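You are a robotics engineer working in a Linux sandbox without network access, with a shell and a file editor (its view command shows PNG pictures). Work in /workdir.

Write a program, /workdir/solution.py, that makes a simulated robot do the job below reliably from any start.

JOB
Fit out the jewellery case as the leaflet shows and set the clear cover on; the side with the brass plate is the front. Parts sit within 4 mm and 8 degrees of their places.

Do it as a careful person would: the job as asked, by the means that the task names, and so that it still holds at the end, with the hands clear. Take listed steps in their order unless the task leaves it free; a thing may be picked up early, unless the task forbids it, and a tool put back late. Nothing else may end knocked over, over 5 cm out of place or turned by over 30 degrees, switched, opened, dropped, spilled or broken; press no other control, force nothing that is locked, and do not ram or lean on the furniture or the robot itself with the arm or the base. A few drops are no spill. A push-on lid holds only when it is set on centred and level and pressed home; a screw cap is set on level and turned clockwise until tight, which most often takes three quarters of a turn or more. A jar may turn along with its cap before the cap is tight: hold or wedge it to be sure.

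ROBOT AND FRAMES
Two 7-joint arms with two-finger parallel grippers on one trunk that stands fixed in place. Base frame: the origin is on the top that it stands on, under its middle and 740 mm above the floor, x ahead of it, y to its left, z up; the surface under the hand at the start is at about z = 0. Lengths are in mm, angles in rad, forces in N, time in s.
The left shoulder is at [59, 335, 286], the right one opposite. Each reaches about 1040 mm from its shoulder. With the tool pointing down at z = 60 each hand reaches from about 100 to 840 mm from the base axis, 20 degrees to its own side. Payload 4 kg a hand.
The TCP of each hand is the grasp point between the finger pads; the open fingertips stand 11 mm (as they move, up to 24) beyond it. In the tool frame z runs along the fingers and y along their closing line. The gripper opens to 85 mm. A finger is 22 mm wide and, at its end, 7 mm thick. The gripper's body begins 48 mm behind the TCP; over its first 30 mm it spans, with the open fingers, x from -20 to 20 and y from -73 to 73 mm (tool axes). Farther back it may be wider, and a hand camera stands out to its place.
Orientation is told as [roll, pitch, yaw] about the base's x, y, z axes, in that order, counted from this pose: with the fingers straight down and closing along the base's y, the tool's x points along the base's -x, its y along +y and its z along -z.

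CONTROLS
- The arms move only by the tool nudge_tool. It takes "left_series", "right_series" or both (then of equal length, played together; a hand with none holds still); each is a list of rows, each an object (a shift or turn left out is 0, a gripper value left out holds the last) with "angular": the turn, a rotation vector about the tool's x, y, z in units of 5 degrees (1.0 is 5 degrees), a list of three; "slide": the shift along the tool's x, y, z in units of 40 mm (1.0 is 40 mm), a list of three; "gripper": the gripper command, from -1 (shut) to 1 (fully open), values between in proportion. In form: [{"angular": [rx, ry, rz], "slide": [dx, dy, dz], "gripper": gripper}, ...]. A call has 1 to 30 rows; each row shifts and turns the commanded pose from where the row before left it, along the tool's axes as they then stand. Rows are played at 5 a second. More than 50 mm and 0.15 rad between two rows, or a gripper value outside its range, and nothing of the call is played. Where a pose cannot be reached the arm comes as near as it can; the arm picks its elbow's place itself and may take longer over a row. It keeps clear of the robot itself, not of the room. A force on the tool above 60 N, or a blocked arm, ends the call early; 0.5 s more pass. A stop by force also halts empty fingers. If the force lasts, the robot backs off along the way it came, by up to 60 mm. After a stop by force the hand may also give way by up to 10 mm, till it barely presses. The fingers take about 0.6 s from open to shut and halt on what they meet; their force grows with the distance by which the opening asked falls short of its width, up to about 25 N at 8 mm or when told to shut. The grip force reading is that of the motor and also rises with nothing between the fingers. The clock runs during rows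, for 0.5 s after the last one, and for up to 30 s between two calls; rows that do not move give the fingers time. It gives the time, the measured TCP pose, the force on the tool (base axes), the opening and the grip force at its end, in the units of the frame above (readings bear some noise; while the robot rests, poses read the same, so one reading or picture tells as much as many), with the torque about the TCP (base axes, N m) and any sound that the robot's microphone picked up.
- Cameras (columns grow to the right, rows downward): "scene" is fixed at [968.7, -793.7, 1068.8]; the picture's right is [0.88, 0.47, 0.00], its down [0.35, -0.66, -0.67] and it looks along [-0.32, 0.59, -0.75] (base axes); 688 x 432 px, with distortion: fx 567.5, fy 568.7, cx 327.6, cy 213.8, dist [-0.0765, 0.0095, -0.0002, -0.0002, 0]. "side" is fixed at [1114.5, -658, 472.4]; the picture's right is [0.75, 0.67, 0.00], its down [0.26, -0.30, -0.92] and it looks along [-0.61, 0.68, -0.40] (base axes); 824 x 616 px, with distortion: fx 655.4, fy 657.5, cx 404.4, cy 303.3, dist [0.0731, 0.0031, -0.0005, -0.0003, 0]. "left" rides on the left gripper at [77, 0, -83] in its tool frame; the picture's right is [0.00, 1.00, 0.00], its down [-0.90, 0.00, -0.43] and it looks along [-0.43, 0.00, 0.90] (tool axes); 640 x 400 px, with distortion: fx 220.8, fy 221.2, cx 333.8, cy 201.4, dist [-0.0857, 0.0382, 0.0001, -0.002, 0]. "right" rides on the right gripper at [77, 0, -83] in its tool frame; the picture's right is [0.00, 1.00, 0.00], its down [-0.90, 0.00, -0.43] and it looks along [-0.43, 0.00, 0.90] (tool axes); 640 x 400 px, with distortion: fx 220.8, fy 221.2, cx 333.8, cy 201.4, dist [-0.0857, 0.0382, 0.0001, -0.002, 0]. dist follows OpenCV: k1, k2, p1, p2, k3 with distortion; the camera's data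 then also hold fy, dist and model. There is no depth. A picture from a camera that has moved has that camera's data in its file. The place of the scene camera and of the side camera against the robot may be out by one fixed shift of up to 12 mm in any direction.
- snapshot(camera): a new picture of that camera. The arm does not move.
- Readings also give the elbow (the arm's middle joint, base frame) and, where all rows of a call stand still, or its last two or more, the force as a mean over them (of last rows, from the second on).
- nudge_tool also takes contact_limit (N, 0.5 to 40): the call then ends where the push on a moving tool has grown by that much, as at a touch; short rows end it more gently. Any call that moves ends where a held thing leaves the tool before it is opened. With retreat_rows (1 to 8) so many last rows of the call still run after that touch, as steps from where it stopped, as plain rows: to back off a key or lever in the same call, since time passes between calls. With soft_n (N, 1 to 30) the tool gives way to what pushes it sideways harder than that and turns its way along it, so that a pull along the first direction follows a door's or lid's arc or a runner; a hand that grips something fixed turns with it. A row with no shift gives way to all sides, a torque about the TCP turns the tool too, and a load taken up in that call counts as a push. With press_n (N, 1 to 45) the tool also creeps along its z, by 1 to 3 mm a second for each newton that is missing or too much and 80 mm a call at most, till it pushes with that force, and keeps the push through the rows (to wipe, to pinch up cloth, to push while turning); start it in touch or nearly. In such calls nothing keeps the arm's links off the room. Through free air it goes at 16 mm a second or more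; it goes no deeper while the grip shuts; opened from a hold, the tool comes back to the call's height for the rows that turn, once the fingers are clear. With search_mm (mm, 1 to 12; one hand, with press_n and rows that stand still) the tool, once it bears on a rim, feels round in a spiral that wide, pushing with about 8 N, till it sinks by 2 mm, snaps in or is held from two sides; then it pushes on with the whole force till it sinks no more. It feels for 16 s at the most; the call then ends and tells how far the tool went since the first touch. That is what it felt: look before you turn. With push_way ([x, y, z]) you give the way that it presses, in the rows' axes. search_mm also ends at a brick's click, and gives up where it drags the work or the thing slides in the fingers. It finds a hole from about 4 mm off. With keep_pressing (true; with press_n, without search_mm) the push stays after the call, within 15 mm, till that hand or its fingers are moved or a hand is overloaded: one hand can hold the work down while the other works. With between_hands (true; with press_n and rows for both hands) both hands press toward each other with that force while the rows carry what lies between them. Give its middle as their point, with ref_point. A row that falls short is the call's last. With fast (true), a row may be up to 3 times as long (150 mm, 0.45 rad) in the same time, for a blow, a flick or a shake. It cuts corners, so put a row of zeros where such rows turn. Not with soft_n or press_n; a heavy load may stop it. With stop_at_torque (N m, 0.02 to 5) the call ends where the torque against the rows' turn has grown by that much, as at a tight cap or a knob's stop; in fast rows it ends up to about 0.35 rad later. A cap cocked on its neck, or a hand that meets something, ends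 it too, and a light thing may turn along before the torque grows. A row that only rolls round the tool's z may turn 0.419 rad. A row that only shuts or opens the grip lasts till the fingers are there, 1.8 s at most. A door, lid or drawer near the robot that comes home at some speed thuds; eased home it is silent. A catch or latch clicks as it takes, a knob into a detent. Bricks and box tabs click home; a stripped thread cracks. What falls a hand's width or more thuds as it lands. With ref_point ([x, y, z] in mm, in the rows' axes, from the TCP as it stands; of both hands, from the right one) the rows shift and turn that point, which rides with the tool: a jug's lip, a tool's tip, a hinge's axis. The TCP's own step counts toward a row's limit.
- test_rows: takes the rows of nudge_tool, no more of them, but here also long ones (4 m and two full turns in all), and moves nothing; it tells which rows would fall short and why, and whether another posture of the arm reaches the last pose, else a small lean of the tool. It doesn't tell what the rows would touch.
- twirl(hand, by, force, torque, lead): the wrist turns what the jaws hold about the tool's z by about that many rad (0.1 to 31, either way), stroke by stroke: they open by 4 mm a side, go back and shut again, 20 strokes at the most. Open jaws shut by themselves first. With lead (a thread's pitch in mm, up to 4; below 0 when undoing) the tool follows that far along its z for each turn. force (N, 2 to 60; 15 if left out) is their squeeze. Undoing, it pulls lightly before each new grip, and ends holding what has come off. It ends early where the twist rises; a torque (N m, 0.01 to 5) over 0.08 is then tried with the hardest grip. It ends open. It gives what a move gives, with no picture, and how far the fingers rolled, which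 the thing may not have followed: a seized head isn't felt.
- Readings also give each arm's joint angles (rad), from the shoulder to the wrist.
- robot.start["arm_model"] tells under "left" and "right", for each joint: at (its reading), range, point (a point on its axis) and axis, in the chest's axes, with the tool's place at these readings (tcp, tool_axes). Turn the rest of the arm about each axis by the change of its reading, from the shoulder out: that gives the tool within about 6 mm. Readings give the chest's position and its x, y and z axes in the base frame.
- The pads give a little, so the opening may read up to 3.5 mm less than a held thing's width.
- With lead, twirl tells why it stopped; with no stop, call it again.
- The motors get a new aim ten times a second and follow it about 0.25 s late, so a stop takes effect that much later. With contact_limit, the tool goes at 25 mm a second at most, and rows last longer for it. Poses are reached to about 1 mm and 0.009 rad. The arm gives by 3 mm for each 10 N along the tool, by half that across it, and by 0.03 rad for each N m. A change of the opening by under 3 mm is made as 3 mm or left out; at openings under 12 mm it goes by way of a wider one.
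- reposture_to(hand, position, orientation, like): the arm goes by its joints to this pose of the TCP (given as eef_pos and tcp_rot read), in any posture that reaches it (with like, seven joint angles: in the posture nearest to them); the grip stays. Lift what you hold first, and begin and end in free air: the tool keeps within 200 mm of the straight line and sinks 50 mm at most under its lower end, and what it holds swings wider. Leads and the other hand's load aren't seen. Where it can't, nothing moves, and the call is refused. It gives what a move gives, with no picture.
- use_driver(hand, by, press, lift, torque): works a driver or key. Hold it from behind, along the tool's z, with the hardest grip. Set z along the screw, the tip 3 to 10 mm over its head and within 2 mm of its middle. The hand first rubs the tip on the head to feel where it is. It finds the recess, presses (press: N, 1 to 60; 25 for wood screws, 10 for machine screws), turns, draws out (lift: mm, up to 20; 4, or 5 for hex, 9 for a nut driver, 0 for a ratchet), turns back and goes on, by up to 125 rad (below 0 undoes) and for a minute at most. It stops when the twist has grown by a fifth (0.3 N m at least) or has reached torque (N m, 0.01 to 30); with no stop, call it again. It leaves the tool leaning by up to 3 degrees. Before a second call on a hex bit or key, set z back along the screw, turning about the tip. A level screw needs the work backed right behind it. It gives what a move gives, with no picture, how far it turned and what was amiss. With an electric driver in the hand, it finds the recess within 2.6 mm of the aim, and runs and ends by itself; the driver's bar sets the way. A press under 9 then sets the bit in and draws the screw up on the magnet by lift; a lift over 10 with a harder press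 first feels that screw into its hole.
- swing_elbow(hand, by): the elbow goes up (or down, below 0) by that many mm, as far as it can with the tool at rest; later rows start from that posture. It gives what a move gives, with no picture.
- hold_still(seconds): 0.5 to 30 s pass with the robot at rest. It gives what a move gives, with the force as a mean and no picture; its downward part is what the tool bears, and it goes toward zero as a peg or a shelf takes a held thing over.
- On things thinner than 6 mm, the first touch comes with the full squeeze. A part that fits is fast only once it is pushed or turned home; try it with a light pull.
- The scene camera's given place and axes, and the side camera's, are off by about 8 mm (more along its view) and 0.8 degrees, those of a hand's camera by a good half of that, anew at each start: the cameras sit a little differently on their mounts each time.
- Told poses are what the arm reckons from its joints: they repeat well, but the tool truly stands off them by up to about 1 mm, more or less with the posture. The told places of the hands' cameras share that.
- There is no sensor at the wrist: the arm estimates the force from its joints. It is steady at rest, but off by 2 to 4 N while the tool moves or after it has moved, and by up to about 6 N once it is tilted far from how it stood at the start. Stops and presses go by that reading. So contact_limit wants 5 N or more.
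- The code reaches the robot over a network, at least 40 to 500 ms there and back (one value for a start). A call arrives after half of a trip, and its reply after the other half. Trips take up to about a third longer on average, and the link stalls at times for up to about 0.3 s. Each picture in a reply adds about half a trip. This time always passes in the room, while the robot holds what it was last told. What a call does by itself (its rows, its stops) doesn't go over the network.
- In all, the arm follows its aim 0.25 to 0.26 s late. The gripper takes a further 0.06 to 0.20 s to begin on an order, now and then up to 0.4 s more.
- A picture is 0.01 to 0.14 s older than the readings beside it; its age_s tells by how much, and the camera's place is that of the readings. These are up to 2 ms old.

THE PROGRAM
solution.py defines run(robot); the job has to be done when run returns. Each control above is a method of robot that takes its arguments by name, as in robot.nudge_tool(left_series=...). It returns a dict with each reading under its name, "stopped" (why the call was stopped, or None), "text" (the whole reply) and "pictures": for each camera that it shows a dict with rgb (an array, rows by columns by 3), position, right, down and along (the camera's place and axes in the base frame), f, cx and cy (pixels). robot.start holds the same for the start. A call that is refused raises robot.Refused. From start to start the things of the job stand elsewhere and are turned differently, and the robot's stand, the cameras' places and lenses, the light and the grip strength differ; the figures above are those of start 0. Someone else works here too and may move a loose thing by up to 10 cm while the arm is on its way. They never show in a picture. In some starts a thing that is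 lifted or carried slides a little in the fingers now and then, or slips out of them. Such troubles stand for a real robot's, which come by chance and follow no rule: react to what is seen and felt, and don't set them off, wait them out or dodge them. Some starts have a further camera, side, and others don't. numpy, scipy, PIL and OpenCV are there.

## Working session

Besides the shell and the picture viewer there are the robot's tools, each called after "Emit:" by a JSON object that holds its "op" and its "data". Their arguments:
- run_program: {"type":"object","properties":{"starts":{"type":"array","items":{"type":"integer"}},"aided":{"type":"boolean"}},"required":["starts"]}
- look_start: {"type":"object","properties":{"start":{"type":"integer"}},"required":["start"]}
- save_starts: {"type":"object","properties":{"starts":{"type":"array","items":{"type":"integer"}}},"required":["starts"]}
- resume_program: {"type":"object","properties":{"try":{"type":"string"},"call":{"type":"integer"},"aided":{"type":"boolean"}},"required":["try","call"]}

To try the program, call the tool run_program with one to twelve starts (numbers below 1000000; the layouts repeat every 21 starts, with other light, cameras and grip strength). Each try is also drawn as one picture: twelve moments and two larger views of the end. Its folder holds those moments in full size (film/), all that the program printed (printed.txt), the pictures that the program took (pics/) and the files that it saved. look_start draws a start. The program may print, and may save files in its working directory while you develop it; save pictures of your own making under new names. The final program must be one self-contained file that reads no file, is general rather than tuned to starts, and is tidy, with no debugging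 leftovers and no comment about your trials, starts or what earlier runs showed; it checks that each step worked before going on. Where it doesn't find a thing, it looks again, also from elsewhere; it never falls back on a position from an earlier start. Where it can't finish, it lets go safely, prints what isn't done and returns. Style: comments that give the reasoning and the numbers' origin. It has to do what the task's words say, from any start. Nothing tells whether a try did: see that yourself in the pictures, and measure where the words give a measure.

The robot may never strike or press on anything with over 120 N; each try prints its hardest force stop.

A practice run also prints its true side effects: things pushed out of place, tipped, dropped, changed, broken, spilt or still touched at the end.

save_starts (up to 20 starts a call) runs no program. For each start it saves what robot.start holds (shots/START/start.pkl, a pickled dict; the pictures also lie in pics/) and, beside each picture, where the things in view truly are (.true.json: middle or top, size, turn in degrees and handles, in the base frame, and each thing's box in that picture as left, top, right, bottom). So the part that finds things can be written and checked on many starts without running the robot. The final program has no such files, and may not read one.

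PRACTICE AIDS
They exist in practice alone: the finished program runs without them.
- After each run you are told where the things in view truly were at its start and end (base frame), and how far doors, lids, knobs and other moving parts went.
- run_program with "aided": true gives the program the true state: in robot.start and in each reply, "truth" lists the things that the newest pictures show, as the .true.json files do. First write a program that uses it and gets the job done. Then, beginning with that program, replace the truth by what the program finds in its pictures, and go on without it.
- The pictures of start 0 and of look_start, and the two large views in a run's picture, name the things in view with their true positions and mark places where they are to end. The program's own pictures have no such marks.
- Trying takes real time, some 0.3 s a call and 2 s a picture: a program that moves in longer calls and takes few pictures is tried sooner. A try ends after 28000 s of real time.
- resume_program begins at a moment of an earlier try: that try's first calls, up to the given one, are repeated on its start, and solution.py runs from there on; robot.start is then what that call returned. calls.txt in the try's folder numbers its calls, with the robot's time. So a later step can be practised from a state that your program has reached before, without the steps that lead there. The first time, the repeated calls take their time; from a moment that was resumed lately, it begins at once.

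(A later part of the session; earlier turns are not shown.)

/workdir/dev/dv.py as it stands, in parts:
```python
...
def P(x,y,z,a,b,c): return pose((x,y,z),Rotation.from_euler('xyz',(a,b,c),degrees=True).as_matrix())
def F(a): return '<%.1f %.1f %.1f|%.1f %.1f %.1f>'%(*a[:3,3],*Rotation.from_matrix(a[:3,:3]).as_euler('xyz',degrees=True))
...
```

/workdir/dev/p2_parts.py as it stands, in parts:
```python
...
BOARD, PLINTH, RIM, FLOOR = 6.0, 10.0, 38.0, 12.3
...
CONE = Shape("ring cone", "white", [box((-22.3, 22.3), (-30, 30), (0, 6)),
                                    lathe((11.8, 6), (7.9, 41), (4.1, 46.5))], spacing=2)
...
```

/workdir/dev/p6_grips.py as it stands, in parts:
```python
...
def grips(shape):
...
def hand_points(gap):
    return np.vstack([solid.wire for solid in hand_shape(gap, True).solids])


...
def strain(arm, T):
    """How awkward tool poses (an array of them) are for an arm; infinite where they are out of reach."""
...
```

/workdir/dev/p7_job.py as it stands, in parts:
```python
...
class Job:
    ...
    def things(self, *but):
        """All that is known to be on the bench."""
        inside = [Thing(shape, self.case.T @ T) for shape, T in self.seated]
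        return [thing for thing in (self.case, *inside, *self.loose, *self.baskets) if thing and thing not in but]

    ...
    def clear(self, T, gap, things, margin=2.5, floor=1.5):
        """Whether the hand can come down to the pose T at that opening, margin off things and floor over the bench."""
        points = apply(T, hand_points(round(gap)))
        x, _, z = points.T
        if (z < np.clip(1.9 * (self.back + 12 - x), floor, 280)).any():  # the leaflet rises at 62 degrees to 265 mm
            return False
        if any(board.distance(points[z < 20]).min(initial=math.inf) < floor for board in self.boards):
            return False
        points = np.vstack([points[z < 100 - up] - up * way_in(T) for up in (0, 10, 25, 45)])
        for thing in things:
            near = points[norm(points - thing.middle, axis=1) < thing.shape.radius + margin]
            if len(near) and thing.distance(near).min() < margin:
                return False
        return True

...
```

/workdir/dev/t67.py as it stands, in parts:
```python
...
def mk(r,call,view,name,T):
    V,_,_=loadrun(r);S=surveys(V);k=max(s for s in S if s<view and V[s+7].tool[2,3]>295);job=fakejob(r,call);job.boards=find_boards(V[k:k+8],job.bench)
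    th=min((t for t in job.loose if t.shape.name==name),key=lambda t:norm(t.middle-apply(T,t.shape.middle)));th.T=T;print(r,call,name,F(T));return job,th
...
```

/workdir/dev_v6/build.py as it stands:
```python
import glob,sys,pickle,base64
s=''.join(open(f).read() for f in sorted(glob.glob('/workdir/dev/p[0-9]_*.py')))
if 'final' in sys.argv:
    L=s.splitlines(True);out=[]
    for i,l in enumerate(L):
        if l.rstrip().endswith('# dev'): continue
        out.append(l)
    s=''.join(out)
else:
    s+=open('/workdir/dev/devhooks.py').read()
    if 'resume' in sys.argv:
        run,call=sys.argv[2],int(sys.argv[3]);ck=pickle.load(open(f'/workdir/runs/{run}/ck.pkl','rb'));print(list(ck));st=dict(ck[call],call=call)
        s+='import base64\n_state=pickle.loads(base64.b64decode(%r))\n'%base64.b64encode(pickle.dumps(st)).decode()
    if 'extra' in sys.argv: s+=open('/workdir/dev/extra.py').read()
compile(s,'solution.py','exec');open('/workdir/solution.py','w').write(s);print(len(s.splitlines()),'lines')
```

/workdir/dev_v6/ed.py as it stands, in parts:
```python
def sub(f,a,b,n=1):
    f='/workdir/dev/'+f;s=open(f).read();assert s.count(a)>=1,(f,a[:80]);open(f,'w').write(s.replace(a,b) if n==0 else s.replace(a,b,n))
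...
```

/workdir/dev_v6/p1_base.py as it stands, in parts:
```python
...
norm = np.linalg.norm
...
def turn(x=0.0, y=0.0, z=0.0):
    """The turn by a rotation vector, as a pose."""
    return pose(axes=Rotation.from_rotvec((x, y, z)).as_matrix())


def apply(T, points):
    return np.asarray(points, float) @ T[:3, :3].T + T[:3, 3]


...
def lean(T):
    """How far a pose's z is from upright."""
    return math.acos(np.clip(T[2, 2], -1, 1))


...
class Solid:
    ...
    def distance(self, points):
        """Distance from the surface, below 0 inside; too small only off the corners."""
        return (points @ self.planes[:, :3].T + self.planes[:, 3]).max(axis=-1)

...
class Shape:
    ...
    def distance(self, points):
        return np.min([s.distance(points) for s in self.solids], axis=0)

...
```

```bash
cd /workdir; cat dev/p5_arm.py; cat dev/p4_find.py
```

```text
# --------------------------------------------------------------------------------------- arms

class Trouble(Exception):
    """A step did not work; the job looks again and tries anew."""


class Arm:
    """One arm, with its camera and what it holds."""

    # From robot.start["arm_model"]: shoulder to elbow, elbow to wrist, wrist to TCP.
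    UPPER, FORE, WRIST = 420.8, 314.3, 309.5
    REACH = 722.0  # from the shoulder to the wrist; the arm is straight at 735

    def __init__(self, robot, side, readings):
        self.robot, self.side, self.readings, self.eye = robot, side, readings, Eye()
        model = robot.start["arm_model"][side]
        self.shoulder = np.add(model["point"][1], robot.start["chest position"])
        self.roll_sign = -np.sign(np.dot(model["axis"][6], model["tool_axes"][2]))
        self.home = pointing_down((400, math.copysign(540, self.shoulder[1]), 320), math.pi)
        self.easy = [*model["at"][:6], 0.0]  # the first posture, with the wrist's roll in its middle
        self.asked = self.load = None
        self.aim, self.landings = self.tool, 1  # the commanded pose, and how many readings bear it out

    def read(self, name):
        return np.array(self.readings[f"{self.side}_{name}"], float)

    @property
    def tool(self):
        return pose(self.read("eef_pos"), Rotation.from_euler("xyz", self.read("tcp_rot")).as_matrix() @ DOWN)

    @property
    def gap(self):
        return float(self.read("finger_gap"))

    @property
    def roll(self):
        return self.roll_sign * self.read("joint angles")[6]

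    def call(self, control, **arguments):
        try:
            reply = getattr(self.robot, control)(**arguments)
        except self.robot.Refused as refusal:
            raise Trouble(f"{control} was refused: {refusal}") from refusal
        self.readings.update(reply)
        return reply

    def look(self):
        return View(self.call("snapshot", camera=self.side)["pictures"][self.side], self.eye, self.tool, self.gap)

    def wrist(self, T):
        """From the shoulder to the wrist, for a tool pose or an array of them."""
        return T[..., :3, 3] - self.WRIST * T[..., :3, 2] - self.shoulder

    def elbow(self, T):
        """From the shoulder to the elbow at its highest."""
        wrist = self.wrist(T)
        stretch = norm(wrist, axis=-1, keepdims=True)
        slope = np.arcsin(wrist[..., 2:] / stretch) + np.arccos(np.clip(
            (self.UPPER ** 2 + stretch ** 2 - self.FORE ** 2) / (2 * self.UPPER * stretch), -1, 1))
        return self.UPPER * np.concatenate([np.cos(slope) * unit(wrist[..., :2]), np.sin(slope)], axis=-1)

    def posture(self, T):
        """The upper arm's slope; the way that the wrist bends (0 is down), how far it bends, and its roll."""
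        elbow, wrist = self.elbow(T), self.wrist(T)
        forearm, aside, fingers = unit(wrist - elbow), unit(np.cross((0, 0, 1), wrist)), T[..., :3, 2]
        x, y, z = np.einsum("...i,...ij->j...", forearm, T[..., :3, :3])
        way = np.arctan2((fingers * aside).sum(axis=-1), (fingers * np.cross(aside, forearm)).sum(axis=-1))
        return np.arcsin(elbow[..., 2] / self.UPPER), way, np.arccos(np.clip(z, -1, 1)), np.arctan2(y, x)

    def leeway(self, poses, roll):
        """The least angle by which a way, begun at that roll, keeps off the joints' ends and off a straight wrist.

        The wrist bends by 2.04 rad and rolls by 3.05; the elbow folds till the wrist is 230 mm from the shoulder.
        """
        _, way, bend, rolls = self.posture(np.array(poses))
        return min(bend.min() - 0.3, 2.0 - bend.max(), 2.3 - abs(way).max(), 3.0 - abs(np.unwrap(np.r_[roll, rolls])[1:]).max(),
                   (norm(self.wrist(np.array(poses)), axis=1).min() - 250) / self.FORE)

    def bones(self, T):
        """Points along the middle of the forearm and the wrist."""
        joints = [self.shoulder + self.elbow(T), self.shoulder + self.wrist(T), (T @ (0, 0, -130, 1))[..., :3]]
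        return np.concatenate([np.linspace(a, b, 6, axis=-2) for a, b in zip(joints, joints[1:])], axis=-2)

    def within_reach(self, T, spare=0.0):
        """The pose, drawn toward the shoulder as far as needed."""
        wrist = self.wrist(T)
        excess = norm(wrist[:2]) - math.sqrt((self.REACH + spare) ** 2 - wrist[2] ** 2)
        return shift(*-max(excess, 0) * unit(wrist[:2])) @ T

    def at_height(self, T, z):
        return T if abs(z - T[2, 3]) < 1 else self.within_reach(shift(z=z - T[2, 3]) @ T)

    def play(self, rows, **options):
        """Plays rows; gives why they were stopped, or None."""
        for k in range(0, len(rows), 30):
            if self.call("nudge_tool", **{f"{self.side}_series": rows[k:k + 30]}, **options)["stopped"]:
                note("STOP", self.readings["stopped"].split(";")[0], self.tool, self.gap, self.read("ft_force"), self.read("elbow"))  # dev
                return self.readings["stopped"]
        return None

    def path(self, start, goal, step, turns):
        """Poses step mm apart on the straight way to goal, with so many extra turns about the vertical."""
        change, way = goal @ inv(start), goal[:3, 3] - start[:3, 3]
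        yaw = math.atan2(change[1, 0] - change[0, 1], change[0, 0] + change[1, 1]) + turns * 2 * math.pi
        rest = rotvec(inv(start) @ turn(z=-yaw) @ goal)
        count = math.ceil(max(norm(way) / step, (abs(yaw) + norm(rest)) / min(0.135, step / 100), 1e-9))
        poses = [self.within_reach(pose(start[:3, 3] + t * way, (turn(z=t * yaw) @ start @ turn(*t * rest))[:3, :3]), 5)
                 for t in np.linspace(0, 1, count + 1)[1:]]
        longest = norm(np.diff([start, *poses], axis=0)[:, :3, 3], axis=1).max()
        return poses if longest < 47 or step < 3 else self.path(start, goal, step / 2, turns)  # a row takes 50 mm and 0.15 rad

    def route(self, start, goal, step, roll):
        """The shortest way to goal with leeway: turning either way round, and if need be with the fingers down meanwhile."""
        one, other = (self.within_reach(pointing_down(T[:3, 3], heading(T[:3, 1]) - math.pi / 2)) for T in (start, goal))
        ways = [self.path(start, goal, step, turns) for turns in (0, -1, 1)]
        ways += [self.path(start, one, step, 0) + self.path(one, other, step, turns) + self.path(other, goal, step, 0)
                 for turns in (0, -1, 1)]
        return max(ways, key=lambda way: min(self.leeway(way, roll), 0.15) - len(way) * step / 1e5)

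    def follow(self, poses, **options):
        """Plays the way through poses. Rows count from the commanded pose, which the arm misses by a
        random half millimetre each time; so that pose is kept track of, as a running mean."""
        if not self.near(self.aim, 1.8):
            self.aim, self.landings = self.tool, 1
        rows = [inv(before) @ after for before, after in zip([self.aim, *poses], poses)]
        stopped = self.play([{"slide": (row[:3, 3] / 40).tolist(), "angular": (rotvec(row) / (5 * DEG)).tolist()}
                             for row in rows], **options)
        self.landings = 1 if stopped or not self.near(poses[-1], 1.8) else min(self.landings + 1, 5)
        miss = inv(poses[-1]) @ self.tool
        self.aim = poses[-1] @ shift(*miss[:3, 3] / self.landings) @ turn(*rotvec(miss) / self.landings)
        return stopped

    def feel(self, *goals, step, **options):
        """A short move from goal to goal that may end at a touch."""
        self.follow([T for start, goal in zip([self.tool, *goals], goals) for T in self.path(start, goal, step, 0)], **options)

    def near(self, T, within=5.0):
        miss = inv(T) @ self.tool
        return norm(miss[:3, 3]) < within and norm(rotvec(miss)) < 0.006 * within

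    def stage(self, poses, **options):
        """A part of a way, short enough for the elbow not to drift far; tells whether the arm kept to it."""
        stopped = self.follow(poses, **options)
        if stopped:
            raise Trouble(f"the {self.side} arm was {stopped.split(';')[0]}")
        if self.load and not self.load.grip.holds(self.gap):
            raise Trouble(f"the {self.load.shape.name} slipped out of the fingers")
        if self.sag() > 100:  # an elbow that has sunk to the side could sweep the leaflet
            note("elbow", self.sag(), self.tool, self.read("joint angles"))  # dev
            self.call("swing_elbow", hand=self.side, by=float(self.sag()))
        if not self.near(poses[-1], 2.4): note("not there", inv(poses[-1]) @ self.tool, self.tool, self.read("ft_force"), self.read("joint angles"))  # dev
        return self.near(poses[-1], 2.4)

    def go(self, *goals, step=40.0, **options):
        """A move through free air: a stop, or not getting to the last goal, is a trouble."""
        for goal in goals:
            for attempt in range(0 if self.near(goal, 0.3 if goal is goals[-1] else 3) else 4):
                poses = self.route(self.tool, goal, step, self.roll)
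                if self.leeway(poses, self.roll) < 0: note("tight", self.leeway(poses, self.roll), self.tool, goal)  # dev
                if all(self.stage(poses[k:k + 10], **options) for k in range(0, len(poses), 10)):
                    break
        if not self.near(goals[-1]):
            raise Trouble(f"the {self.side} arm fell short of its goal")

    def sag(self):
        """How far the elbow is under the highest place that it could swing to."""
        along, out = unit(self.wrist(self.tool)), self.read("elbow") - self.shoulder
        out -= along * (out @ along)
        return norm(out) * norm(along[:2]) - out[2]

    def unwind(self):
        """An arm with a flipped wrist or a sunk elbow can't follow straight ways; it goes home by its joints."""
        if self.read("joint angles")[5] * self.easy[5] < 0 or self.sag() > 100:
            note("unwind", self.side, self.tool, self.read("joint angles"), self.sag())  # dev
            self.feel(self.at_height(self.tool, 320), step=20)
            self.call("reposture_to", hand=self.side, position=self.home[:3, 3].tolist(), orientation=[0, 0, math.pi], like=self.easy)

    def set_gap(self, gap):
        """Asks for an opening (0 for a full squeeze) and waits till the fingers rest."""
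        if gap != self.asked:
            self.play([{"gripper": min(1.0, gap / 42.5 - 1)}, {}, {}])
            self.asked = gap
        return self.gap


# ---------------------------------------------------------------------------- finding things

CELL = 2.0    # the grain of maps from above
FOUND = 0.45  # real things fit with merits over 0.6, look-alikes under 0.4
SURE = 0.7    # a part fitted with the wrong side up stays under this

# What to look for from above: a material, the heights at which the thing is solid over its
# footprint (be it on the table or on a board), and the footprint's half length and width.
STANDING = {CASE: ("dark", (14, 35), (107, 72)), COVER: ("red", (78,), (8, 8)),
            LONG: ("tan", (8, 27), (103, 2.5)), SHORT: ("tan", (8, 27), (68, 2.5)),
            ROLL: ("teal", (10, 26), (22.5, 15.5)), PILLOW: ("pink", (10, 26), (22.5, 30.5)),
            CONE: ("white", (9,), (23, 30.5))}
FALLEN = {COVER: [("red", (z,), (8, 8)) for z in (95, 115)],
          **{shape: [("cream", (z,), (shape.high[0], half)) for z, half in ((8, 10), (30, 10), (28, 2.5), (40, 2.5), (56, 2.5))]
             for shape in DIVIDERS},
          **{shape: [(colour, (z,), (18, 18)) for z in (25, 55)]
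             for shape, colour in ((ROLL, "teal"), (PILLOW, "light pink"), (CONE, "white"))}}


def map_from_above(views, colour, levels, region):
    """For each cell of a region, how much all the levels over it look like a material."""
    x, y = np.meshgrid(np.arange(*region[:2], CELL), np.arange(*region[2:], CELL))
    total, count = np.zeros(x.shape, np.float32), np.zeros(x.shape, np.float32)
    for view in views:
        pixels = view.project(np.stack([np.stack([x, y, 0 * x + z], axis=-1) for z in levels]))
        weight = view.free(pixels).all(axis=0) / (1 + (np.hypot(x - view.pose[0, 3], y - view.pose[1, 3]) / 250) ** 4)
        total += weight * view.read(view.likeness(colour), pixels).min(axis=0)
        count += weight
    return x, y, total / np.maximum(count, 0.05)


def leaflet_edge(views):
    """The x of the leaflet's foot: nothing else is so white over 200 mm."""
    x, _, white = map_from_above(views, "white", (2,), (200, 500, -500, 650))
    return float(np.max(x[cv2.blur(white, (3, 100)) > 0.6], initial=230))


def find_baskets(views, back, middle):
    """The baskets at the bench's ends: to each side of y = middle, the first wall across the bare top."""
    _, y, bare = map_from_above(views, "bare", (0,), (back + 20, back + 120, -750, 850))
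    walls = y[cv2.blur(bare.mean(axis=1), (1, 10)).ravel() < 0.2, 0]
    guesses = [shift(back, min(beyond, key=lambda y: side * y) + side * 116)
               for side in (-1, 1) for beyond in [walls[side * (walls - middle) > 200]] if len(beyond)]
    return [Thing(BASKET, fit(BASKET, views, T, (0.0005, 0.0005, 0.002, 50, 50, 0.02), (14, 10, 6, 4, 2.5, 2))[0])
            for T in guesses]


def find_boards(views, region):
    """The two boards that the kit is laid out on; the rack is the one whose posts hide some of it."""
    x, y, board = map_from_above(views, "board", (BOARD,), region)
    match, poses = cv2.blur(board, tuple(int(size / CELL) for size in 2 * PLATE.high[:2]), borderType=cv2.BORDER_CONSTANT), []
    for _ in range(2):
        T = shift(x.flat[match.argmax()], y.flat[match.argmax()])
        poses.append(fit(PLATE, views, T, FLAT, (20, 14, 10, 6, 4, 2.5, 2))[0])
        match[abs(y - T[1, 3]) < 2 * PLATE.high[1]] = 0
    posts = np.array(POSTS)[:, :3] * (1, 1, 0)
    rack, other = min(((one @ turn(z=yaw), other) for one, other in (poses, poses[::-1]) for yaw in (0, math.pi)),
                      key=lambda pair: View.read(board, (apply(pair[0], posts)[:, :2] - region[::2]) / CELL).sum())
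    return [Thing(RACK, rack), Thing(PLATE, other)]


def footprints(views, region, most, colour, levels, half, others=()):
    """Up to most places (x, y, yaw, match) where the map from above matches a footprint that no other thing has."""
    x, y, likeness = map_from_above(views, colour, levels, region)
    cells, half = np.stack([x, y, 0 * x + levels[0]], axis=-1), np.array(half)
    steps = np.arange(-(norm(half) // CELL) - 12, norm(half) // CELL + 13) * CELL
    grid = np.stack([*np.meshgrid(steps, steps), np.zeros((len(steps),) * 2)], axis=-1)
    yaws, margin = np.arange(0, math.pi, 4 / norm(half)), 17 if colour == "dark" else 7  # the plinth is 10 wide
    match = []
    for yaw in yaws:
        local = apply(turn(z=-yaw), grid)[..., :2]
        outside = (abs(local) - half).max(axis=-1)
        inside, around = outside < 0, (outside > margin) & (outside < margin + 7)
        quarters = [around & (local * signs > 0).all(axis=-1) for signs in itertools.product((-1, 1), repeat=2)]
        match.append(cv2.filter2D(likeness, -1, inside / inside.sum())
                     - np.max([cv2.filter2D(likeness, -1, quarter / quarter.sum()) for quarter in quarters], axis=0))
    best, which = np.max(match, axis=0) * (x > region[0] + 20), np.argmax(match, axis=0)  # clear of the leaflet
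    for other in others:
        if other.shape not in (CASE, COVER):
            near = np.hypot(x - other.middle[0], y - other.middle[1]) < other.shape.radius + 4
            best[near] *= other.distance(cells[near] * (1, 1, 0) + other.middle * (0, 0, 1)) > 4
    places = []
    while len(places) < most and best.max() > 0.05:
        k = np.unravel_index(best.argmax(), best.shape)
        places.append((x[k], y[k], yaws[which[k]], best[k]))
        local = apply(inv(shift(x[k], y[k]) @ turn(z=yaws[which[k]])), cells)
        best[(abs(local[..., :2]) < half + 12).all(axis=-1)] = 0
    return places


def nearest_views(views, place, count):
    """The views that show a place, the closest first."""
    ring = np.add(place, [(0, 0, 0), (10, 10, 0), (10, -10, 0), (-10, 10, 0), (-10, -10, 0)])
    showing = [view for view in views if view.free(view.project(ring)).sum() >= 3]
    return sorted(showing, key=lambda view: norm(view.pose[:3, 3] - place))[:count]


def contrast(shape, views, T, others=()):
    """How much more a shape's contour has its material's colour inside than outside.

    Of a divider the worst quarter counts, so that a short one can't pass for the long one.
    """
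    values, quarters = [], []
    borders = np.array([-0.5, 0, 0.5] if shape in DIVIDERS else []) * shape.high[0]
    for view in views:
        index, normal, _, _ = find_edges(view, shape, T, 3.1, others)
        pixels, likeness = view.project(apply(T, shape.points[index])), view.likeness(shape.colour)
        inside = np.maximum(view.read(likeness, pixels - 1.3 * normal), view.read(likeness, pixels - 3 * normal))
        values.extend(inside - view.read(likeness, pixels + 2.5 * normal))
        quarters.extend(np.digitize(shape.points[index, 0], borders))
    values, quarters = np.array(values), np.array(quarters)
    return min((values[quarters == k].mean() for k in range(4) if (quarters == k).sum() > 4), default=1.0)


def topside(shape, views, T):
    """How much the faces that a part turns up have their colour; an empty cell is darker than a pillow."""
    colour = {ROLL: "teal", PILLOW: "light pink", CONE: "pale"}.get(shape, "cream")
    points, normals = shape.skin
    world = apply(T, points[unit(normals) @ T[2, :3] > 0.6])
    values = [view.read(view.likeness(colour), pixels)[view.free(pixels)]
              for view in views for pixels in [view.project(world)]]
    return np.concatenate(values).sum() / max(sum(map(len, values)), 1)


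def resting(shape, attitude, x, y, yaw, level):
    """The pose in which a shape, turned by attitude, lies on a level with its middle over x, y."""
    corners = apply(attitude, shape.corners)
    middle = (corners.min(axis=0) + corners.max(axis=0)) / 2
    return shift(x, y, level) @ turn(z=yaw) @ shift(-middle[0], -middle[1], -corners[:, 2].min()) @ attitude


def apart(shape, A, B):
    """The most that a corner of a shape differs between two poses."""
    return norm(apply(A, shape.corners) - apply(B, shape.corners), axis=1).max()


def laid_flat(shape, T, level):
    """The pose nearest to T in which a shape has one of its sides flat on a level."""
    k = np.argmax(abs(T[2, :3]))
    up = T[:3, k] * np.sign(T[2, k])
    T = pose(T[:3, 3], turn(*unit(np.cross(up, (0, 0, 1))) * math.acos(min(up[2], 1)))[:3, :3] @ T[:3, :3])
    return shift(z=level - apply(T, shape.corners)[:, 2].min()) @ T


def ground(views, place, others):
    """The levels that a thing over a place can lie on, by what is seen round it."""
    if any(other.shape is CASE and other.distance(np.array([*place[:2], 5])) < 0 for other in others):
        return [FLOOR, FLOOR + 24, RIM]
    angles = np.arange(24) * 15 * DEG
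    ring = np.stack([place[0] + 40 * np.cos(angles), place[1] + 40 * np.sin(angles), 0 * angles + BOARD], axis=1)
    board, table = (sum(view.read(view.likeness(colour), view.project(ring)).sum() for view in views)
                    for colour in ("board", "tan"))
    return [0] * int(board < 1.5 * table + 2) + [BOARD] * int(board > 0.15 * table)


def tumble(shape, views, T, turns, others=()):
    """Searches at random round T, by about turns (about its axes), for the pose that covers most of its colour."""
    random, (points, normals), maps = np.random.default_rng(0), shape.skin, []
    for view in views:
        evidence = 2 * view.likeness(shape.colour) - 1
        for other in others:
            if other.shape.colour == shape.colour and other.near_sight(view.pose[:3, 3], T[:3, 3], shape.radius):
                evidence = np.minimum(evidence, 1 - view.silhouette(other.shape.solids, other.T))
        maps.append(evidence * view.free(np.moveaxis(np.indices(evidence.shape)[::-1], 0, -1)))
    places, axes = apply(T, [shape.middle]), T[None, :3, :3]
    for scale in np.geomspace(1, 0.04, 12):
        parents = np.arange(400) % len(places)
        places = places[parents] + random.normal(0, 10 * scale, (400, 3))
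        axes = axes[parents] @ Rotation.from_rotvec(random.normal(0, scale, (400, 3)) * turns).as_matrix()
        world = (points - shape.middle) @ axes.transpose(0, 2, 1) + places[:, None]
        outward, score = normals @ axes.transpose(0, 2, 1), 0
        for view, evidence in zip(views, maps):
            sight = view.pose[:3, 3] - world
            area = np.maximum((outward * sight).sum(axis=-1), 0) / norm(sight, axis=-1) ** 3
            score += (area * view.read(evidence, view.project(world))).sum(axis=1) * norm((view.pose - T)[:3, 3]) ** 2
        best = np.argsort(-score)[:20]
        places, axes = places[best], axes[best]
    return pose(places[0], axes[0]) @ shift(*-shape.middle)


def askew(cover):
    """Whether the cover, at that pose, is too high to stand on a board or on the plinth."""
    return cover[2, 3] > FLOOR + 5


def refit(shape, views, T, others=(), reaches=(6, 4, 2.5, 2, 1.5)):
    """Fits a thing that is about at T; gives its pose and a merit up to 1."""
    if shape is COVER:
        T, knob = fit(KNOB, views, T, ROUND, reaches, others=others)
        merit = knob * ramp(contrast(KNOB, views, T, others), 0.08, 0.26)  # look-alikes stay under 0.16
        if askew(T):  # it may lean, so the knob alone has to do
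            return T, merit
        T, support = fit(COVER, views, T, (0.002, 0.002, 0.1, 5, 5, 1), (3, 2.5, 2, 1.5), others=others)
        return T, merit * min(1.0, 1.8 * support)
    T, support = fit(shape, views, T, FREE, reaches, others=others)
    # A free fit tilts by some degrees to please stray edges, so it has to beat a flat one clearly.
    results = [(T, support - 0.08)]
    for level in ground(views, apply(T, shape.middle), others):
        flat = laid_flat(shape, T, level)
        if abs(flat[2, 3] - T[2, 3]) < 10:
            results.append(fit(shape, views, flat, FLAT, (6, 4, 2.5, 2, 1.5), others=others))
    T, support = max(results, key=lambda result: result[1])
    usual = {ROLL: 0.75, PILLOW: 0.6, CONE: 0.45}.get(shape, 0.3)  # the least contrast of true fits
    return T, support * ramp(contrast(shape, views, T, others), 0, usual) * ramp(topside(shape, views, T), 0.25, 0.62)


def fit_cover(views, knob, others=()):
    """Fits the cover with its knob about at that place; takes the turn that its faint edges agree with best."""
    T, _ = fit(KNOB, views, shift(*knob - KNOB.middle), ROUND, (8, 5, 3, 2), others=others)
    T = max((T @ turn(z=yaw) for yaw in np.arange(0, math.pi, 2 * DEG)),
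            key=lambda T: sum(ramp(find_edges(view, COVER, T, 2.5)[3], 2, 8).sum() for view in views))
    return refit(COVER, views, T, others)


def fit_upright(shape, views, x, y, yaw, others=()):
    """Fits a thing that stands about x, y on a board; gives its pose and a merit up to 1."""
    best = np.eye(4), -1.0
    for k in (0,) if shape in DIVIDERS else (0, 2, 1, 3):
        T = resting(shape, np.eye(4), x, y, yaw + k * math.pi / 4, BOARD)
        result = refit(shape, views, fit(shape, views, T, UPRIGHT, (12, 8), others=others)[0], others)
        best = max(best, result, key=lambda result: result[1])
        if best[1] > SURE:
            break
    return best


def fit_fallen(shape, views, T, others=()):
    """Fits a thing that lies about at T, turned in whichever way; gives its pose and a merit up to 1."""
    if shape in DIVIDERS:
        turns, flips = (1.5, 0.15, 0.1), [turn(x=k * math.pi / 2) for k in range(4)]
    else:
        turns, flips = 1.2, [pose(axes=axes) for axes in Rotation.create_group("O").as_matrix().round()
                             if tuple(axes[:, 0]) > tuple(-axes[:, 0])]
    # Colour gives the place and the rough lie; edges tell which of the like-shaped sides is which.
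    middle, best = shift(*shape.middle), (tumble(shape, views, T, turns, others), -1.0)
    for _ in range(2):
        fits = [fit(shape, views, best[0] @ middle @ flip @ inv(middle), FREE, (9, 7, 4, 2.5, 2), others=others)
                for flip in flips]
        fits.sort(key=lambda result: -result[1] - contrast(shape, views, result[0], others))
        best = max(best, *(refit(shape, views, T, others) for T, _ in fits[:3]), key=lambda result: result[1])
    return best


def fit_about(shape, views, T, merit, others=()):
    """Looks for a better fit than the pose T with that merit, unless it is beyond doubt."""
    if merit > SURE or shape is COVER:
        return T, merit
    fallen, better = fit_fallen(shape, views, T, others)
    return (fallen, better) if better > merit + 0.05 else (T, merit)


def search(shape, views, region, most, others=()):
    """Up to most things of a shape in a region that are none of the others: first standing, then fallen ones."""
    found = []
    for standing, looks in ((True, [STANDING[shape]]), (False, FALLEN[shape])):
        known, results = [*others, *found], []
        for look in looks if len(found) < most else ():
            for x, y, yaw, match in footprints(views, region, most - len(found) + (5 if standing else 2), *look, known):
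                near = nearest_views(views, (x, y, look[1][-1]), 3)
                if near and shape is COVER:
                    results.append((*fit_cover(near, np.array([x, y, look[1][-1]]), known), match))
                elif near and standing:
                    results.append((*fit_upright(shape, near, x, y, yaw, known), match))
                elif near:
                    T = shift(x, y, look[1][-1] - 10 * (look[2][1] < 5)) @ turn(z=yaw) @ shift(*-shape.middle)
                    results.append((*fit_fallen(shape, near, T, known), match))
        for T, merit, match in sorted(results, key=lambda result: -result[1] - 0.5 * result[2]):
            note("    try", shape.name, standing, match, T, merit)  # dev
            skin = apply(T, shape.skin[0])
            if (merit > FOUND and len(found) < most and skin[:, 2].min() > -8 and skin[:, 0].min() > region[0] - 10
                    and all((other.distance(skin) < 2).mean() < (0.7 if other.shape is CASE else 0.3) for other in (*others, *found))):
                if standing:
                    T, _ = fit_about(shape, nearest_views(views, apply(T, shape.middle), 3), T, merit + 0.1, [*others, *found])
                found.append(Thing(shape, T))
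    return found


def sits(shape, views, seat, others):
    """Whether a part is seen at a pose, as it would be when fully down."""
    if shape is COVER:
        T, merit = refit(COVER, views, seat, others)
        note("  check", merit, inv(seat) @ T, true(Thing(shape, T)))  # dev
        return merit > FOUND and apart(COVER, T, seat) < 5
    T, support = max((fit(shape, views, seat, FLAT, (9, 6, 4, 2.5, 2, 1.5)[first:], others=others) for first in (3, 0)),
                     key=lambda result: result[1])
    colour = topside(shape, views, T)
    note("  check", support, colour, inv(seat) @ T, true(Thing(shape, T)))  # dev
    return support > 0.6 and colour > 0.45 and apart(shape, T, seat) < 3.5
```

```bash
cd /workdir; sed -n 262,430p dev/p7_job.py
```

```text
                       else fit_upright(shape, views, *thing.middle[:2], heading(T[:, 0]), others))
            T, merit = fit_about(shape, views, *max((T, merit), upright, key=lambda result: result[1]), others)
            note("  again", T, merit, true(Thing(shape, T)))  # dev
        show(views, [(shape, T)], others)  # dev
        if merit < FOUND:
            self.phantoms = [thing, *self.phantoms][:2]
            raise Trouble(f"the {shape.name} is not where it was")
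        thing.T = T

    # ---- planning

    def free_spots(self, thing):
        """Places where a board is seen to be bare, with room for a part, the roomiest first."""
        arm = min(self.arms, key=lambda arm: norm(arm.shoulder - thing.middle))
        over = pointing_down((*(thing.T[:2, 3] + self.case.T[:2, 3]) / 2, 230), math.pi)
        views = []
        for y in (-70, 70):
            self.travel(arm, arm.within_reach(shift(y=y) @ over))
            views.append(arm.look())
        x, y, board = map_from_above(views, "board", (BOARD,), self.bench)
        cells = np.stack([x, y, 0 * x + BOARD + 14], axis=-1)
        for other in self.things(thing):  # the board shows through the cover
            board[other.distance(cells.reshape(-1, 3)).reshape(x.shape) < 5] = 0
        room = CELL * cv2.distanceTransform((board > 0.7).astype(np.uint8), cv2.DIST_L2, 5)
        spots = []
        while len(spots) < 12 and room.max() > min(norm(thing.shape.high[:2]) + 4, 70):
            spots.append(cells.reshape(-1, 3)[room.argmax(), :2])
            room[np.hypot(x - spots[-1][0], y - spots[-1][1]) < 35] = 0
        note("spots", spots)  # dev
        return spots

    def plan(self, thing, seat, spots=()):
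        """The cost of the easiest way from where a part lies to its seat, and the first move of it.

        The way may lead over rests on the spots, to change hands or to stand the part up. It is
        the shortest path through poses and grips; only the grips on that path are tested for room.
        """
        shape, things, seats = thing.shape, self.things(thing), (seat, seat @ HALF_TURN)
        start, slack = thing.T, 0
        if shape in DIVIDERS:  # the squeeze rights one that leans a little
            if abs(start[2, 1]) > 0.6 or start[2, 2] < 0:
                return math.inf, None
            start, slack = uprighted(start), 24 * abs(start[2, 1])
        attitudes = [np.eye(4)]
        if shape in (ROLL, PILLOW):
            attitudes += [turn(*sign * math.pi / 2 * axis) for sign in (-1, 1) for axis in np.eye(3)[:2]]
        elif shape is CONE and lean(start) > 60 * DEG:  # let go 30 degrees short of upright, it falls on its foot
            attitudes += [pose(axes=start[:3, :3]), *(turn(*sign * 30 * DEG * axis) for sign in (-1, 1) for axis in np.eye(3)[:2])]
        rests = [resting(shape, attitude, *spot, yaw, BOARD)
                 for spot in spots for attitude in attitudes for yaw in np.arange(12) * 30 * DEG]
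        poses = np.array([start, *rests, *(self.case.T @ T for T in seats)])
        holds = list(itertools.product(self.arms, grips(shape)))
        tools = poses[:, None] @ np.array([grip.T for grip in grips(shape)])
        cost = np.hstack([np.where(abs(tools[..., 2, 1]) < 0.35, strain(arm, tools), np.inf) for arm in self.arms])
        cost += [grip.cost / 2 for _, grip in holds]
        cost[1:-2] += np.repeat(0.2 * np.arange(len(spots)), 12 * len(attitudes))[:, None]
        cost[-2:, [not grip.seats for _, grip in holds]] = np.inf

        @functools.lru_cache(None)
        def opening(at, hold):
            grip = holds[hold][1]
            return next((grip.width + slack + spare for spare, margin in ([(18, 6)] if at else [(18, 2.5), (9, 2.5), (6, 1)])
                         if self.clear(poses[at] @ grip.T, grip.width + slack + spare, things, margin)), None)

        while True:
            lying = np.r_[np.full(len(rests) + 1, np.inf), 0, 0]  # the cost from each pose on
            for _ in range(3):
                held = (cost + lying[:, None]).min(axis=0)        # and from each grip on
                lying[:-2] = 10 + (cost[:-2] + held).min(axis=1)
            if lying[0] == np.inf:
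                return math.inf, None
            path, at = [], 0
            while at <= len(rests) and len(path) < 6:
                hold = np.argmin(cost[at] + held)
                path.append((at, hold))
                at = np.argmin(cost[:, hold] + lying)
                path.append((at, hold))
            cramped = [step for step in path if step[0] <= len(rests) and not opening(*step)]
            if not cramped:
                to, hold = path[1]
                note("  plan", lying[0], [(holds[h][0].side, poses[a], poses[a] @ holds[h][1].T) for a, h in path] if rests else "")  # dev
                goal = (rests[to - 1], None) if to <= len(rests) else (None, seats[to - len(rests) - 1])
                return lying[0], Move(*holds[hold], opening(0, hold), *goal)
            cost[cramped[0]] = np.inf

    def plan_hand_over(self, giver, shape, held, seat, relay=True):
        """The easiest way to pass a divider, held at that pose in the tool's frame, to the other hand.

        Gives its cost, the giver's pose for it, and the taker's move. A taker that can't reach the
        seat only relays the divider: it holds an end, till the giver has taken it by the top.
        """
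        taker, options = self.partner(giver), []
        poses = np.array([shift(self.back + x, y) for x in (130, 200) for y in (-80, 0, 80, 160)])
        poses = (poses[:, None] @ slants()).reshape(-1, 4, 4)
        poses[:, 2, 3] = 130 - (poses[:, 2, :3] @ apply(held, shape.corners).T).min(axis=1)  # just over the cover
        for grip in grips(shape):
            if hands_apart(grip.T, 26, inv(held), 24) < 4 or not (grip.seats or relay):
                continue
            if grip.seats:
                onward, end = min(((strain(taker, self.case.T @ T @ grip.T), T) for T in (seat, seat @ HALF_TURN)),
                                  key=lambda option: option[0])
            else:
                onward, end = 20 + self.plan_hand_over(taker, shape, inv(grip.T), seat, False)[0], None
            costs = onward + strain(giver, poses) + strain(taker, poses @ held @ grip.T)
            options += [(costs[k], poses[k], Move(taker, grip, 26, None, end)) for k in np.flatnonzero(costs < np.inf)]
        for cost, T, move in sorted(options, key=lambda option: option[0]):
            there = T @ held @ move.grip.T
            if (arms_apart(giver, T, taker, there) and self.clear(T, 24, self.things(), 15, 60)
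                    and self.can_join(taker, there @ shift(z=-70), T) and self.can_join(giver, T @ shift(z=-70), there)):
                return cost, T, move
        return math.inf, None, None

    # ---- handling

    def take(self, arm, shape, grip, T, origin):
        """Notes that a hand holds a part that is at the pose T; its camera measures how it sits there."""
        view = arm.look()
        axes = view.tool[:3, :3]
        if shape in DIVIDERS:
            centred, twist, reaches = view.tool @ flat_on_pads(inv(view.tool) @ T), 0.0005, (4, 2.5, 2, 1.5)
        else:  # a wider search would take the cone's foot for its shaded lower edge
            centred, twist, reaches = shift(*axes[:, 1] * (axes[:, 1] @ (view.tool - T @ grip.T)[:3, 3])) @ T, 0.03, (2, 1.5, 1.5)
        T, support = fit(shape, [view], centred, (0.0005, 0.0005, twist, 1, 2, 0.02), reaches, axes, self.things())
        if shape in (ROLL, PILLOW):  # seen from this one side, a cushion fits 0.7 mm too far from the camera
            T = shift(*0.7 * axes[:, 0]) @ T
        note("  in hand", support, "moved", inv(centred) @ T, true(Thing(shape, T)))  # dev
        show([view], [(shape, T)], self.things())  # dev
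        arm.load = Load(shape, grip, inv(view.tool) @ T, T if origin is None else origin)

    def squeeze(self, arm, shape, grip):
        gap = arm.set_gap(0)
        note("gripped", shape.name, gap, arm.read("grasp_force"), arm.tool, arm.read("ft_force"))  # dev
        if not grip.holds(gap):
            raise Trouble(f"the fingers did not close on the {shape.name}")

    def pick(self, thing, move):
        """Grips a part, and measures how it sits in the fingers while it still stands."""
        arm, shape = move.arm, thing.shape
        start = uprighted(thing.T) if shape in DIVIDERS else thing.T
        T = start @ move.grip.T
        self.travel(arm, shift(*-40 * way_in(T)) @ T)
        arm.set_gap(move.opening)
        arm.go(T, step=5, contact_limit=12)
        self.squeeze(arm, shape, move.grip)
        self.loose.remove(thing)
        self.take(arm, shape, move.grip, start, None)

    def has_room(self, T, width, spare, things):
        """Whether the fingers can open that much wider than a part and shut on it again, about touching the bench."""
        return all(self.clear(T, gap, things, 0.5, -1.2) for gap in (width + spare + 2, width))

    def scoop(self, thing, seat):
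        """Grips a fallen divider across its width; gives the arm that holds it, or None if it is hemmed in."""
        shape, things, options = thing.shape, self.things(thing), []
        for grip in scoops(thing):
            T = thing.T @ grip.T
            spare = next((spare for spare in (12, 8, 5) if self.has_room(T, grip.width, spare, things)), None)
            options += [(strain(arm, T) + grip.cost + 15 / spare, arm, grip, grip.width + spare)
                        for arm in self.arms if spare and strain(arm, T) < math.inf]
        tried = []
        for _, arm, grip, opening in sorted(options, key=lambda option: option[0]):
            T = thing.T @ grip.T
            if any(abs(grip.T[0, 3] - place) < 18 for place in tried):
                continue
            if self.plan_hand_over(arm, shape, inv(grip.T), seat)[0] == math.inf:
                continue
            tried.append(grip.T[0, 3])
            self.travel(arm, T @ shift(z=-45))
            arm.set_gap(opening)
```

```bash
cd /workdir/dev; python3 - <<'E'
from ed import *
sub('p7_job.py','''        if any(board.distance(points[z < 20]).min(initial=math.inf) < floor for board in self.boards):
            return False
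''','''        low = np.maximum(points[z < 20], (-np.inf, -np.inf, BOARD / 2))  # there is no way under a board
        if any(board.distance(low).min(initial=math.inf) < floor for board in self.boards):
            return False
''')
E
cat ed.py; cat t65.py | head -30; cd ..; python3 dev/build.py; cd dev; time python3 t67.py
```

```text
def sub(f,a,b,n=1):
    f='/workdir/dev/'+f;s=open(f).read();assert s.count(a)>=1,(f,a[:80]);open(f,'w').write(s.replace(a,b) if n==0 else s.replace(a,b,n))
def between(f,a,b,new):
    "replace from the start of a up to (not including) b"
    f='/workdir/dev/'+f;s=open(f).read();i=s.index(a);j=s.index(b,i+1) if b else len(s);open(f,'w').write(s[:i]+new+s[j:])
from dv import *
def surveys(V): return [k for k,v in enumerate(V) if v.tool[2,3]>295 and v.hand=='right' and abs(v.tool[0,3]-430)<10 and -110<v.tool[1,3]<30 and k+8<=len(V)]
if __name__=='__main__':
  for r in ('025_start28','025_start67','025_start76','025_start69','025_start83'):
    V,eyes,_=loadrun(r);d=pickle.load(open(f'/workdir/runs/{r}/data.pkl','rb'))['pics']
    S=surveys(V);back=leaflet_edge(V[:8]);reg=(back,800,-560,700)
    for k in [S[0]]+S[-6:-3]:
        vs=V[k:k+8];t=[t for p in d[k:k+8] for t in p['truth'] if t['name']=='case cover'][-1];c=np.array(t['centre'])
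        print(r,k,c,t['tilt'],[F(b.T) for b in find_boards(vs,reg)])
        L=sorted([(m,x,y,look[1][0]) for look in FALLEN[COVER] for x,y,_,m in footprints(vs,reg,3,*look)],reverse=True)[:7]
        print('    ',' '.join('%s%.2f@%d(%d,%d)'%('*' if math.hypot(x-c[0],y-c[1])<16 else '',m,z,x,y) for m,x,y,z in L))
1842 lines
025_start72 128 long divider <483.0 323.6 2.0|-90.0 0.0 2.1>
    -> None
    0.1s
      drag long divider 10 [  5.4 -11.8   0. ] 5.7 0.0 <487.3 315.5 28.3|180.0 0.0 2.1>
    travel left <487.3 315.5 58.3|180.0 0.0 2.1>
    0.4s
025_start83 284 short divider <499.6 138.9 8.0|120.7 0.1 -0.1>
    -> None
    0.1s
      drag short divider 22 [-35.    0.1   0. ] 18.5 0.0 <472.7 141.3 38.6|180.0 0.0 -45.1>
    travel left <472.7 141.3 68.6|180.0 0.0 -45.1>
    0.9s
025_start83 202 short divider <508.0 83.4 50.0|180.0 0.0 2.9>
    travel right <546.3 73.6 105.1|-168.0 0.0 2.9>
    1.6s
      drag short divider 64 [13.   0.7  0. ] 20.7 0.0 <534.5 84.9 86.3|180.0 0.0 47.9>
    travel right <534.5 84.9 116.3|180.0 0.0 47.9>
    1.0s
025_start83 704 short divider <556.7 173.6 5.5|107.2 0.1 11.6>
    travel left <572.4 162.4 72.1|-168.0 0.1 11.6>
    0.5s
      drag short divider 37 [12.7  2.6  0. ] 20.7 0.0 <583.4 178.5 33.9|180.0 0.0 -33.4>
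    travel left <583.4 178.5 63.9|180.0 0.0 -33.4>
    0.6s
025_start64 129 long divider <511.9 322.0 6.7|93.0 -1.9 23.7>
    travel left <530.4 330.1 74.5|180.0 -1.9 23.7>
    0.6s
      drag long divider 7 [11.9  5.2  0. ] 20.7 0.1 <548.5 337.8 34.7|180.0 0.0 -21.3>
    travel left <548.5 337.8 64.7|180.0 0.0 -21.3>
    0.3s
025_start63 615 ring cone <542.6 -196.5 35.1|121.3 0.4 -3.4>
      plan 41.2 [[right <542.6 -196.5 35.1|121.3 0.4 -3.4> <540.7 -228.8 39.1|179.5 41.3 -93.8>] [right <532.0 342.5 21.0|30.0 0.0 180.0> <532.0 337.8 53.2|180.0 -50.0 90.0>] [left <532.0 342.5 21.0|30.0 0.0 180.0> <532.0 365.7 61.2|180.0 30.0 90.0>] [left <595.7 24.8 12.1|0.0 -0.0 3.7> <595.7 24.7 58.5|-180.0 0.0 -86.3>]]
    -> 41.23285541042296
    0.1s
      drag ring cone 60 [13.  -0.8  0. ] 20.7 0.0 <549.3 -215.0 85.0|180.0 0.0 -3.4>
    travel right <549.3 -215.0 115.0|180.0 0.0 -3.4>
    0.8s
025_start63 670 ring cone <584.3 -202.7 29.4|179.6 -67.1 -124.9>
    -> inf
    0.1s
      drag ring cone 64 [12.7 -2.8  0. ] 20.7 0.0 <586.4 -220.2 73.8|180.0 0.0 10.1>
    travel right <586.4 -220.2 103.8|180.0 0.0 10.1>
    0.8s
025_start64 752 ring cone <440.2 79.8 23.9|-178.9 66.3 177.2>
    -> inf
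    0.1s
      drag ring cone 26 [9.6 8.7 0. ] 20.7 0.0 <466.7 83.0 51.6|180.0 0.0 42.2>
    travel right <466.7 83.0 81.6|180.0 0.0 42.2>
    0.7s
real	0m14.056s
user	0m12.486s
sys	0m1.913s
```

```bash
cd /workdir/dev; cat > t68.py <<'E'
from t67 import *
for r,call,view,T,spots in [('025_start63',670,151,P(584.3,-202.7,29.4,179.6,-67.1,-124.9),[[542,-316],[376,270],[522,-346],[528,-282],[558,-352],[388,236]]),
      ('025_start64',752,173,P(440.2,79.8,23.9,-178.9,66.3,177.2),[[478,466],[626,-146],[626,-110],[626,-74],[626,-38],[506,532],[492,432]])]:
    job,th=mk(r,call,view,'ring cone',T);things=job.things(th)
    print([ (t.shape.name,np.round(t.middle)) for t in things+job.boards if norm(t.middle-th.middle)<t.shape.radius+100])
    for g in grips(CONE):
        W=T@g.T
        if abs(W[2,1])<0.35:
            s=[float(strain(a,W)) for a in job.arms]
            if min(s)<np.inf:
                pts=apply(W,hand_points(28))
                print(F(W),round(math.degrees(lean(g.T@turn(x=math.pi)))),np.round(s,1),'minz %.1f'%pts[:,2].min(),[job.clear(W,19+sp,things,m) for sp,m in ((18,2.5),(9,2.5),(6,1))],[job.clear(W,19+sp,[],m) for sp,m in ((18,2.5),)])
E
python3 t68.py
```

```text
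025_start63 670 ring cone <584.3 -202.7 29.4|179.6 -67.1 -124.9>
[('case', array([521., -14.,  20.])), ('cover', array([ 397., -262.,   46.])), ('board', array([ 464., -269.,    3.]))]
<564.5 -230.8 36.0|179.8 42.9 -125.4> 70 [inf 5.4] minz 10.9 [False, False, False] [True]
025_start64 752 ring cone <440.2 79.8 23.9|-178.9 66.3 177.2>
[('case', array([595., 175.,  19.])), ('long divider', array([595., 175.,  24.])), ('short divider', array([595., 175.,  24.])), ('short divider', array([545., 187.,  24.])), ('ring roll', array([559., 133.,  30.])), ('cover', array([483., -84.,  46.])), ('board', array([550., -84.,   3.]))]
<474.6 77.6 30.0|179.4 43.7 -4.2> 70 [8.4 inf] minz 4.9 [False, False, False] [True]
<471.7 77.8 32.1|179.5 33.7 -4.1> 80 [5.6 inf] minz 5.9 [False, False, False] [True]
<468.5 78.0 33.8|179.5 23.7 -4.0> 90 [3.1 4.8] minz 7.3 [False, False, False] [True]
```

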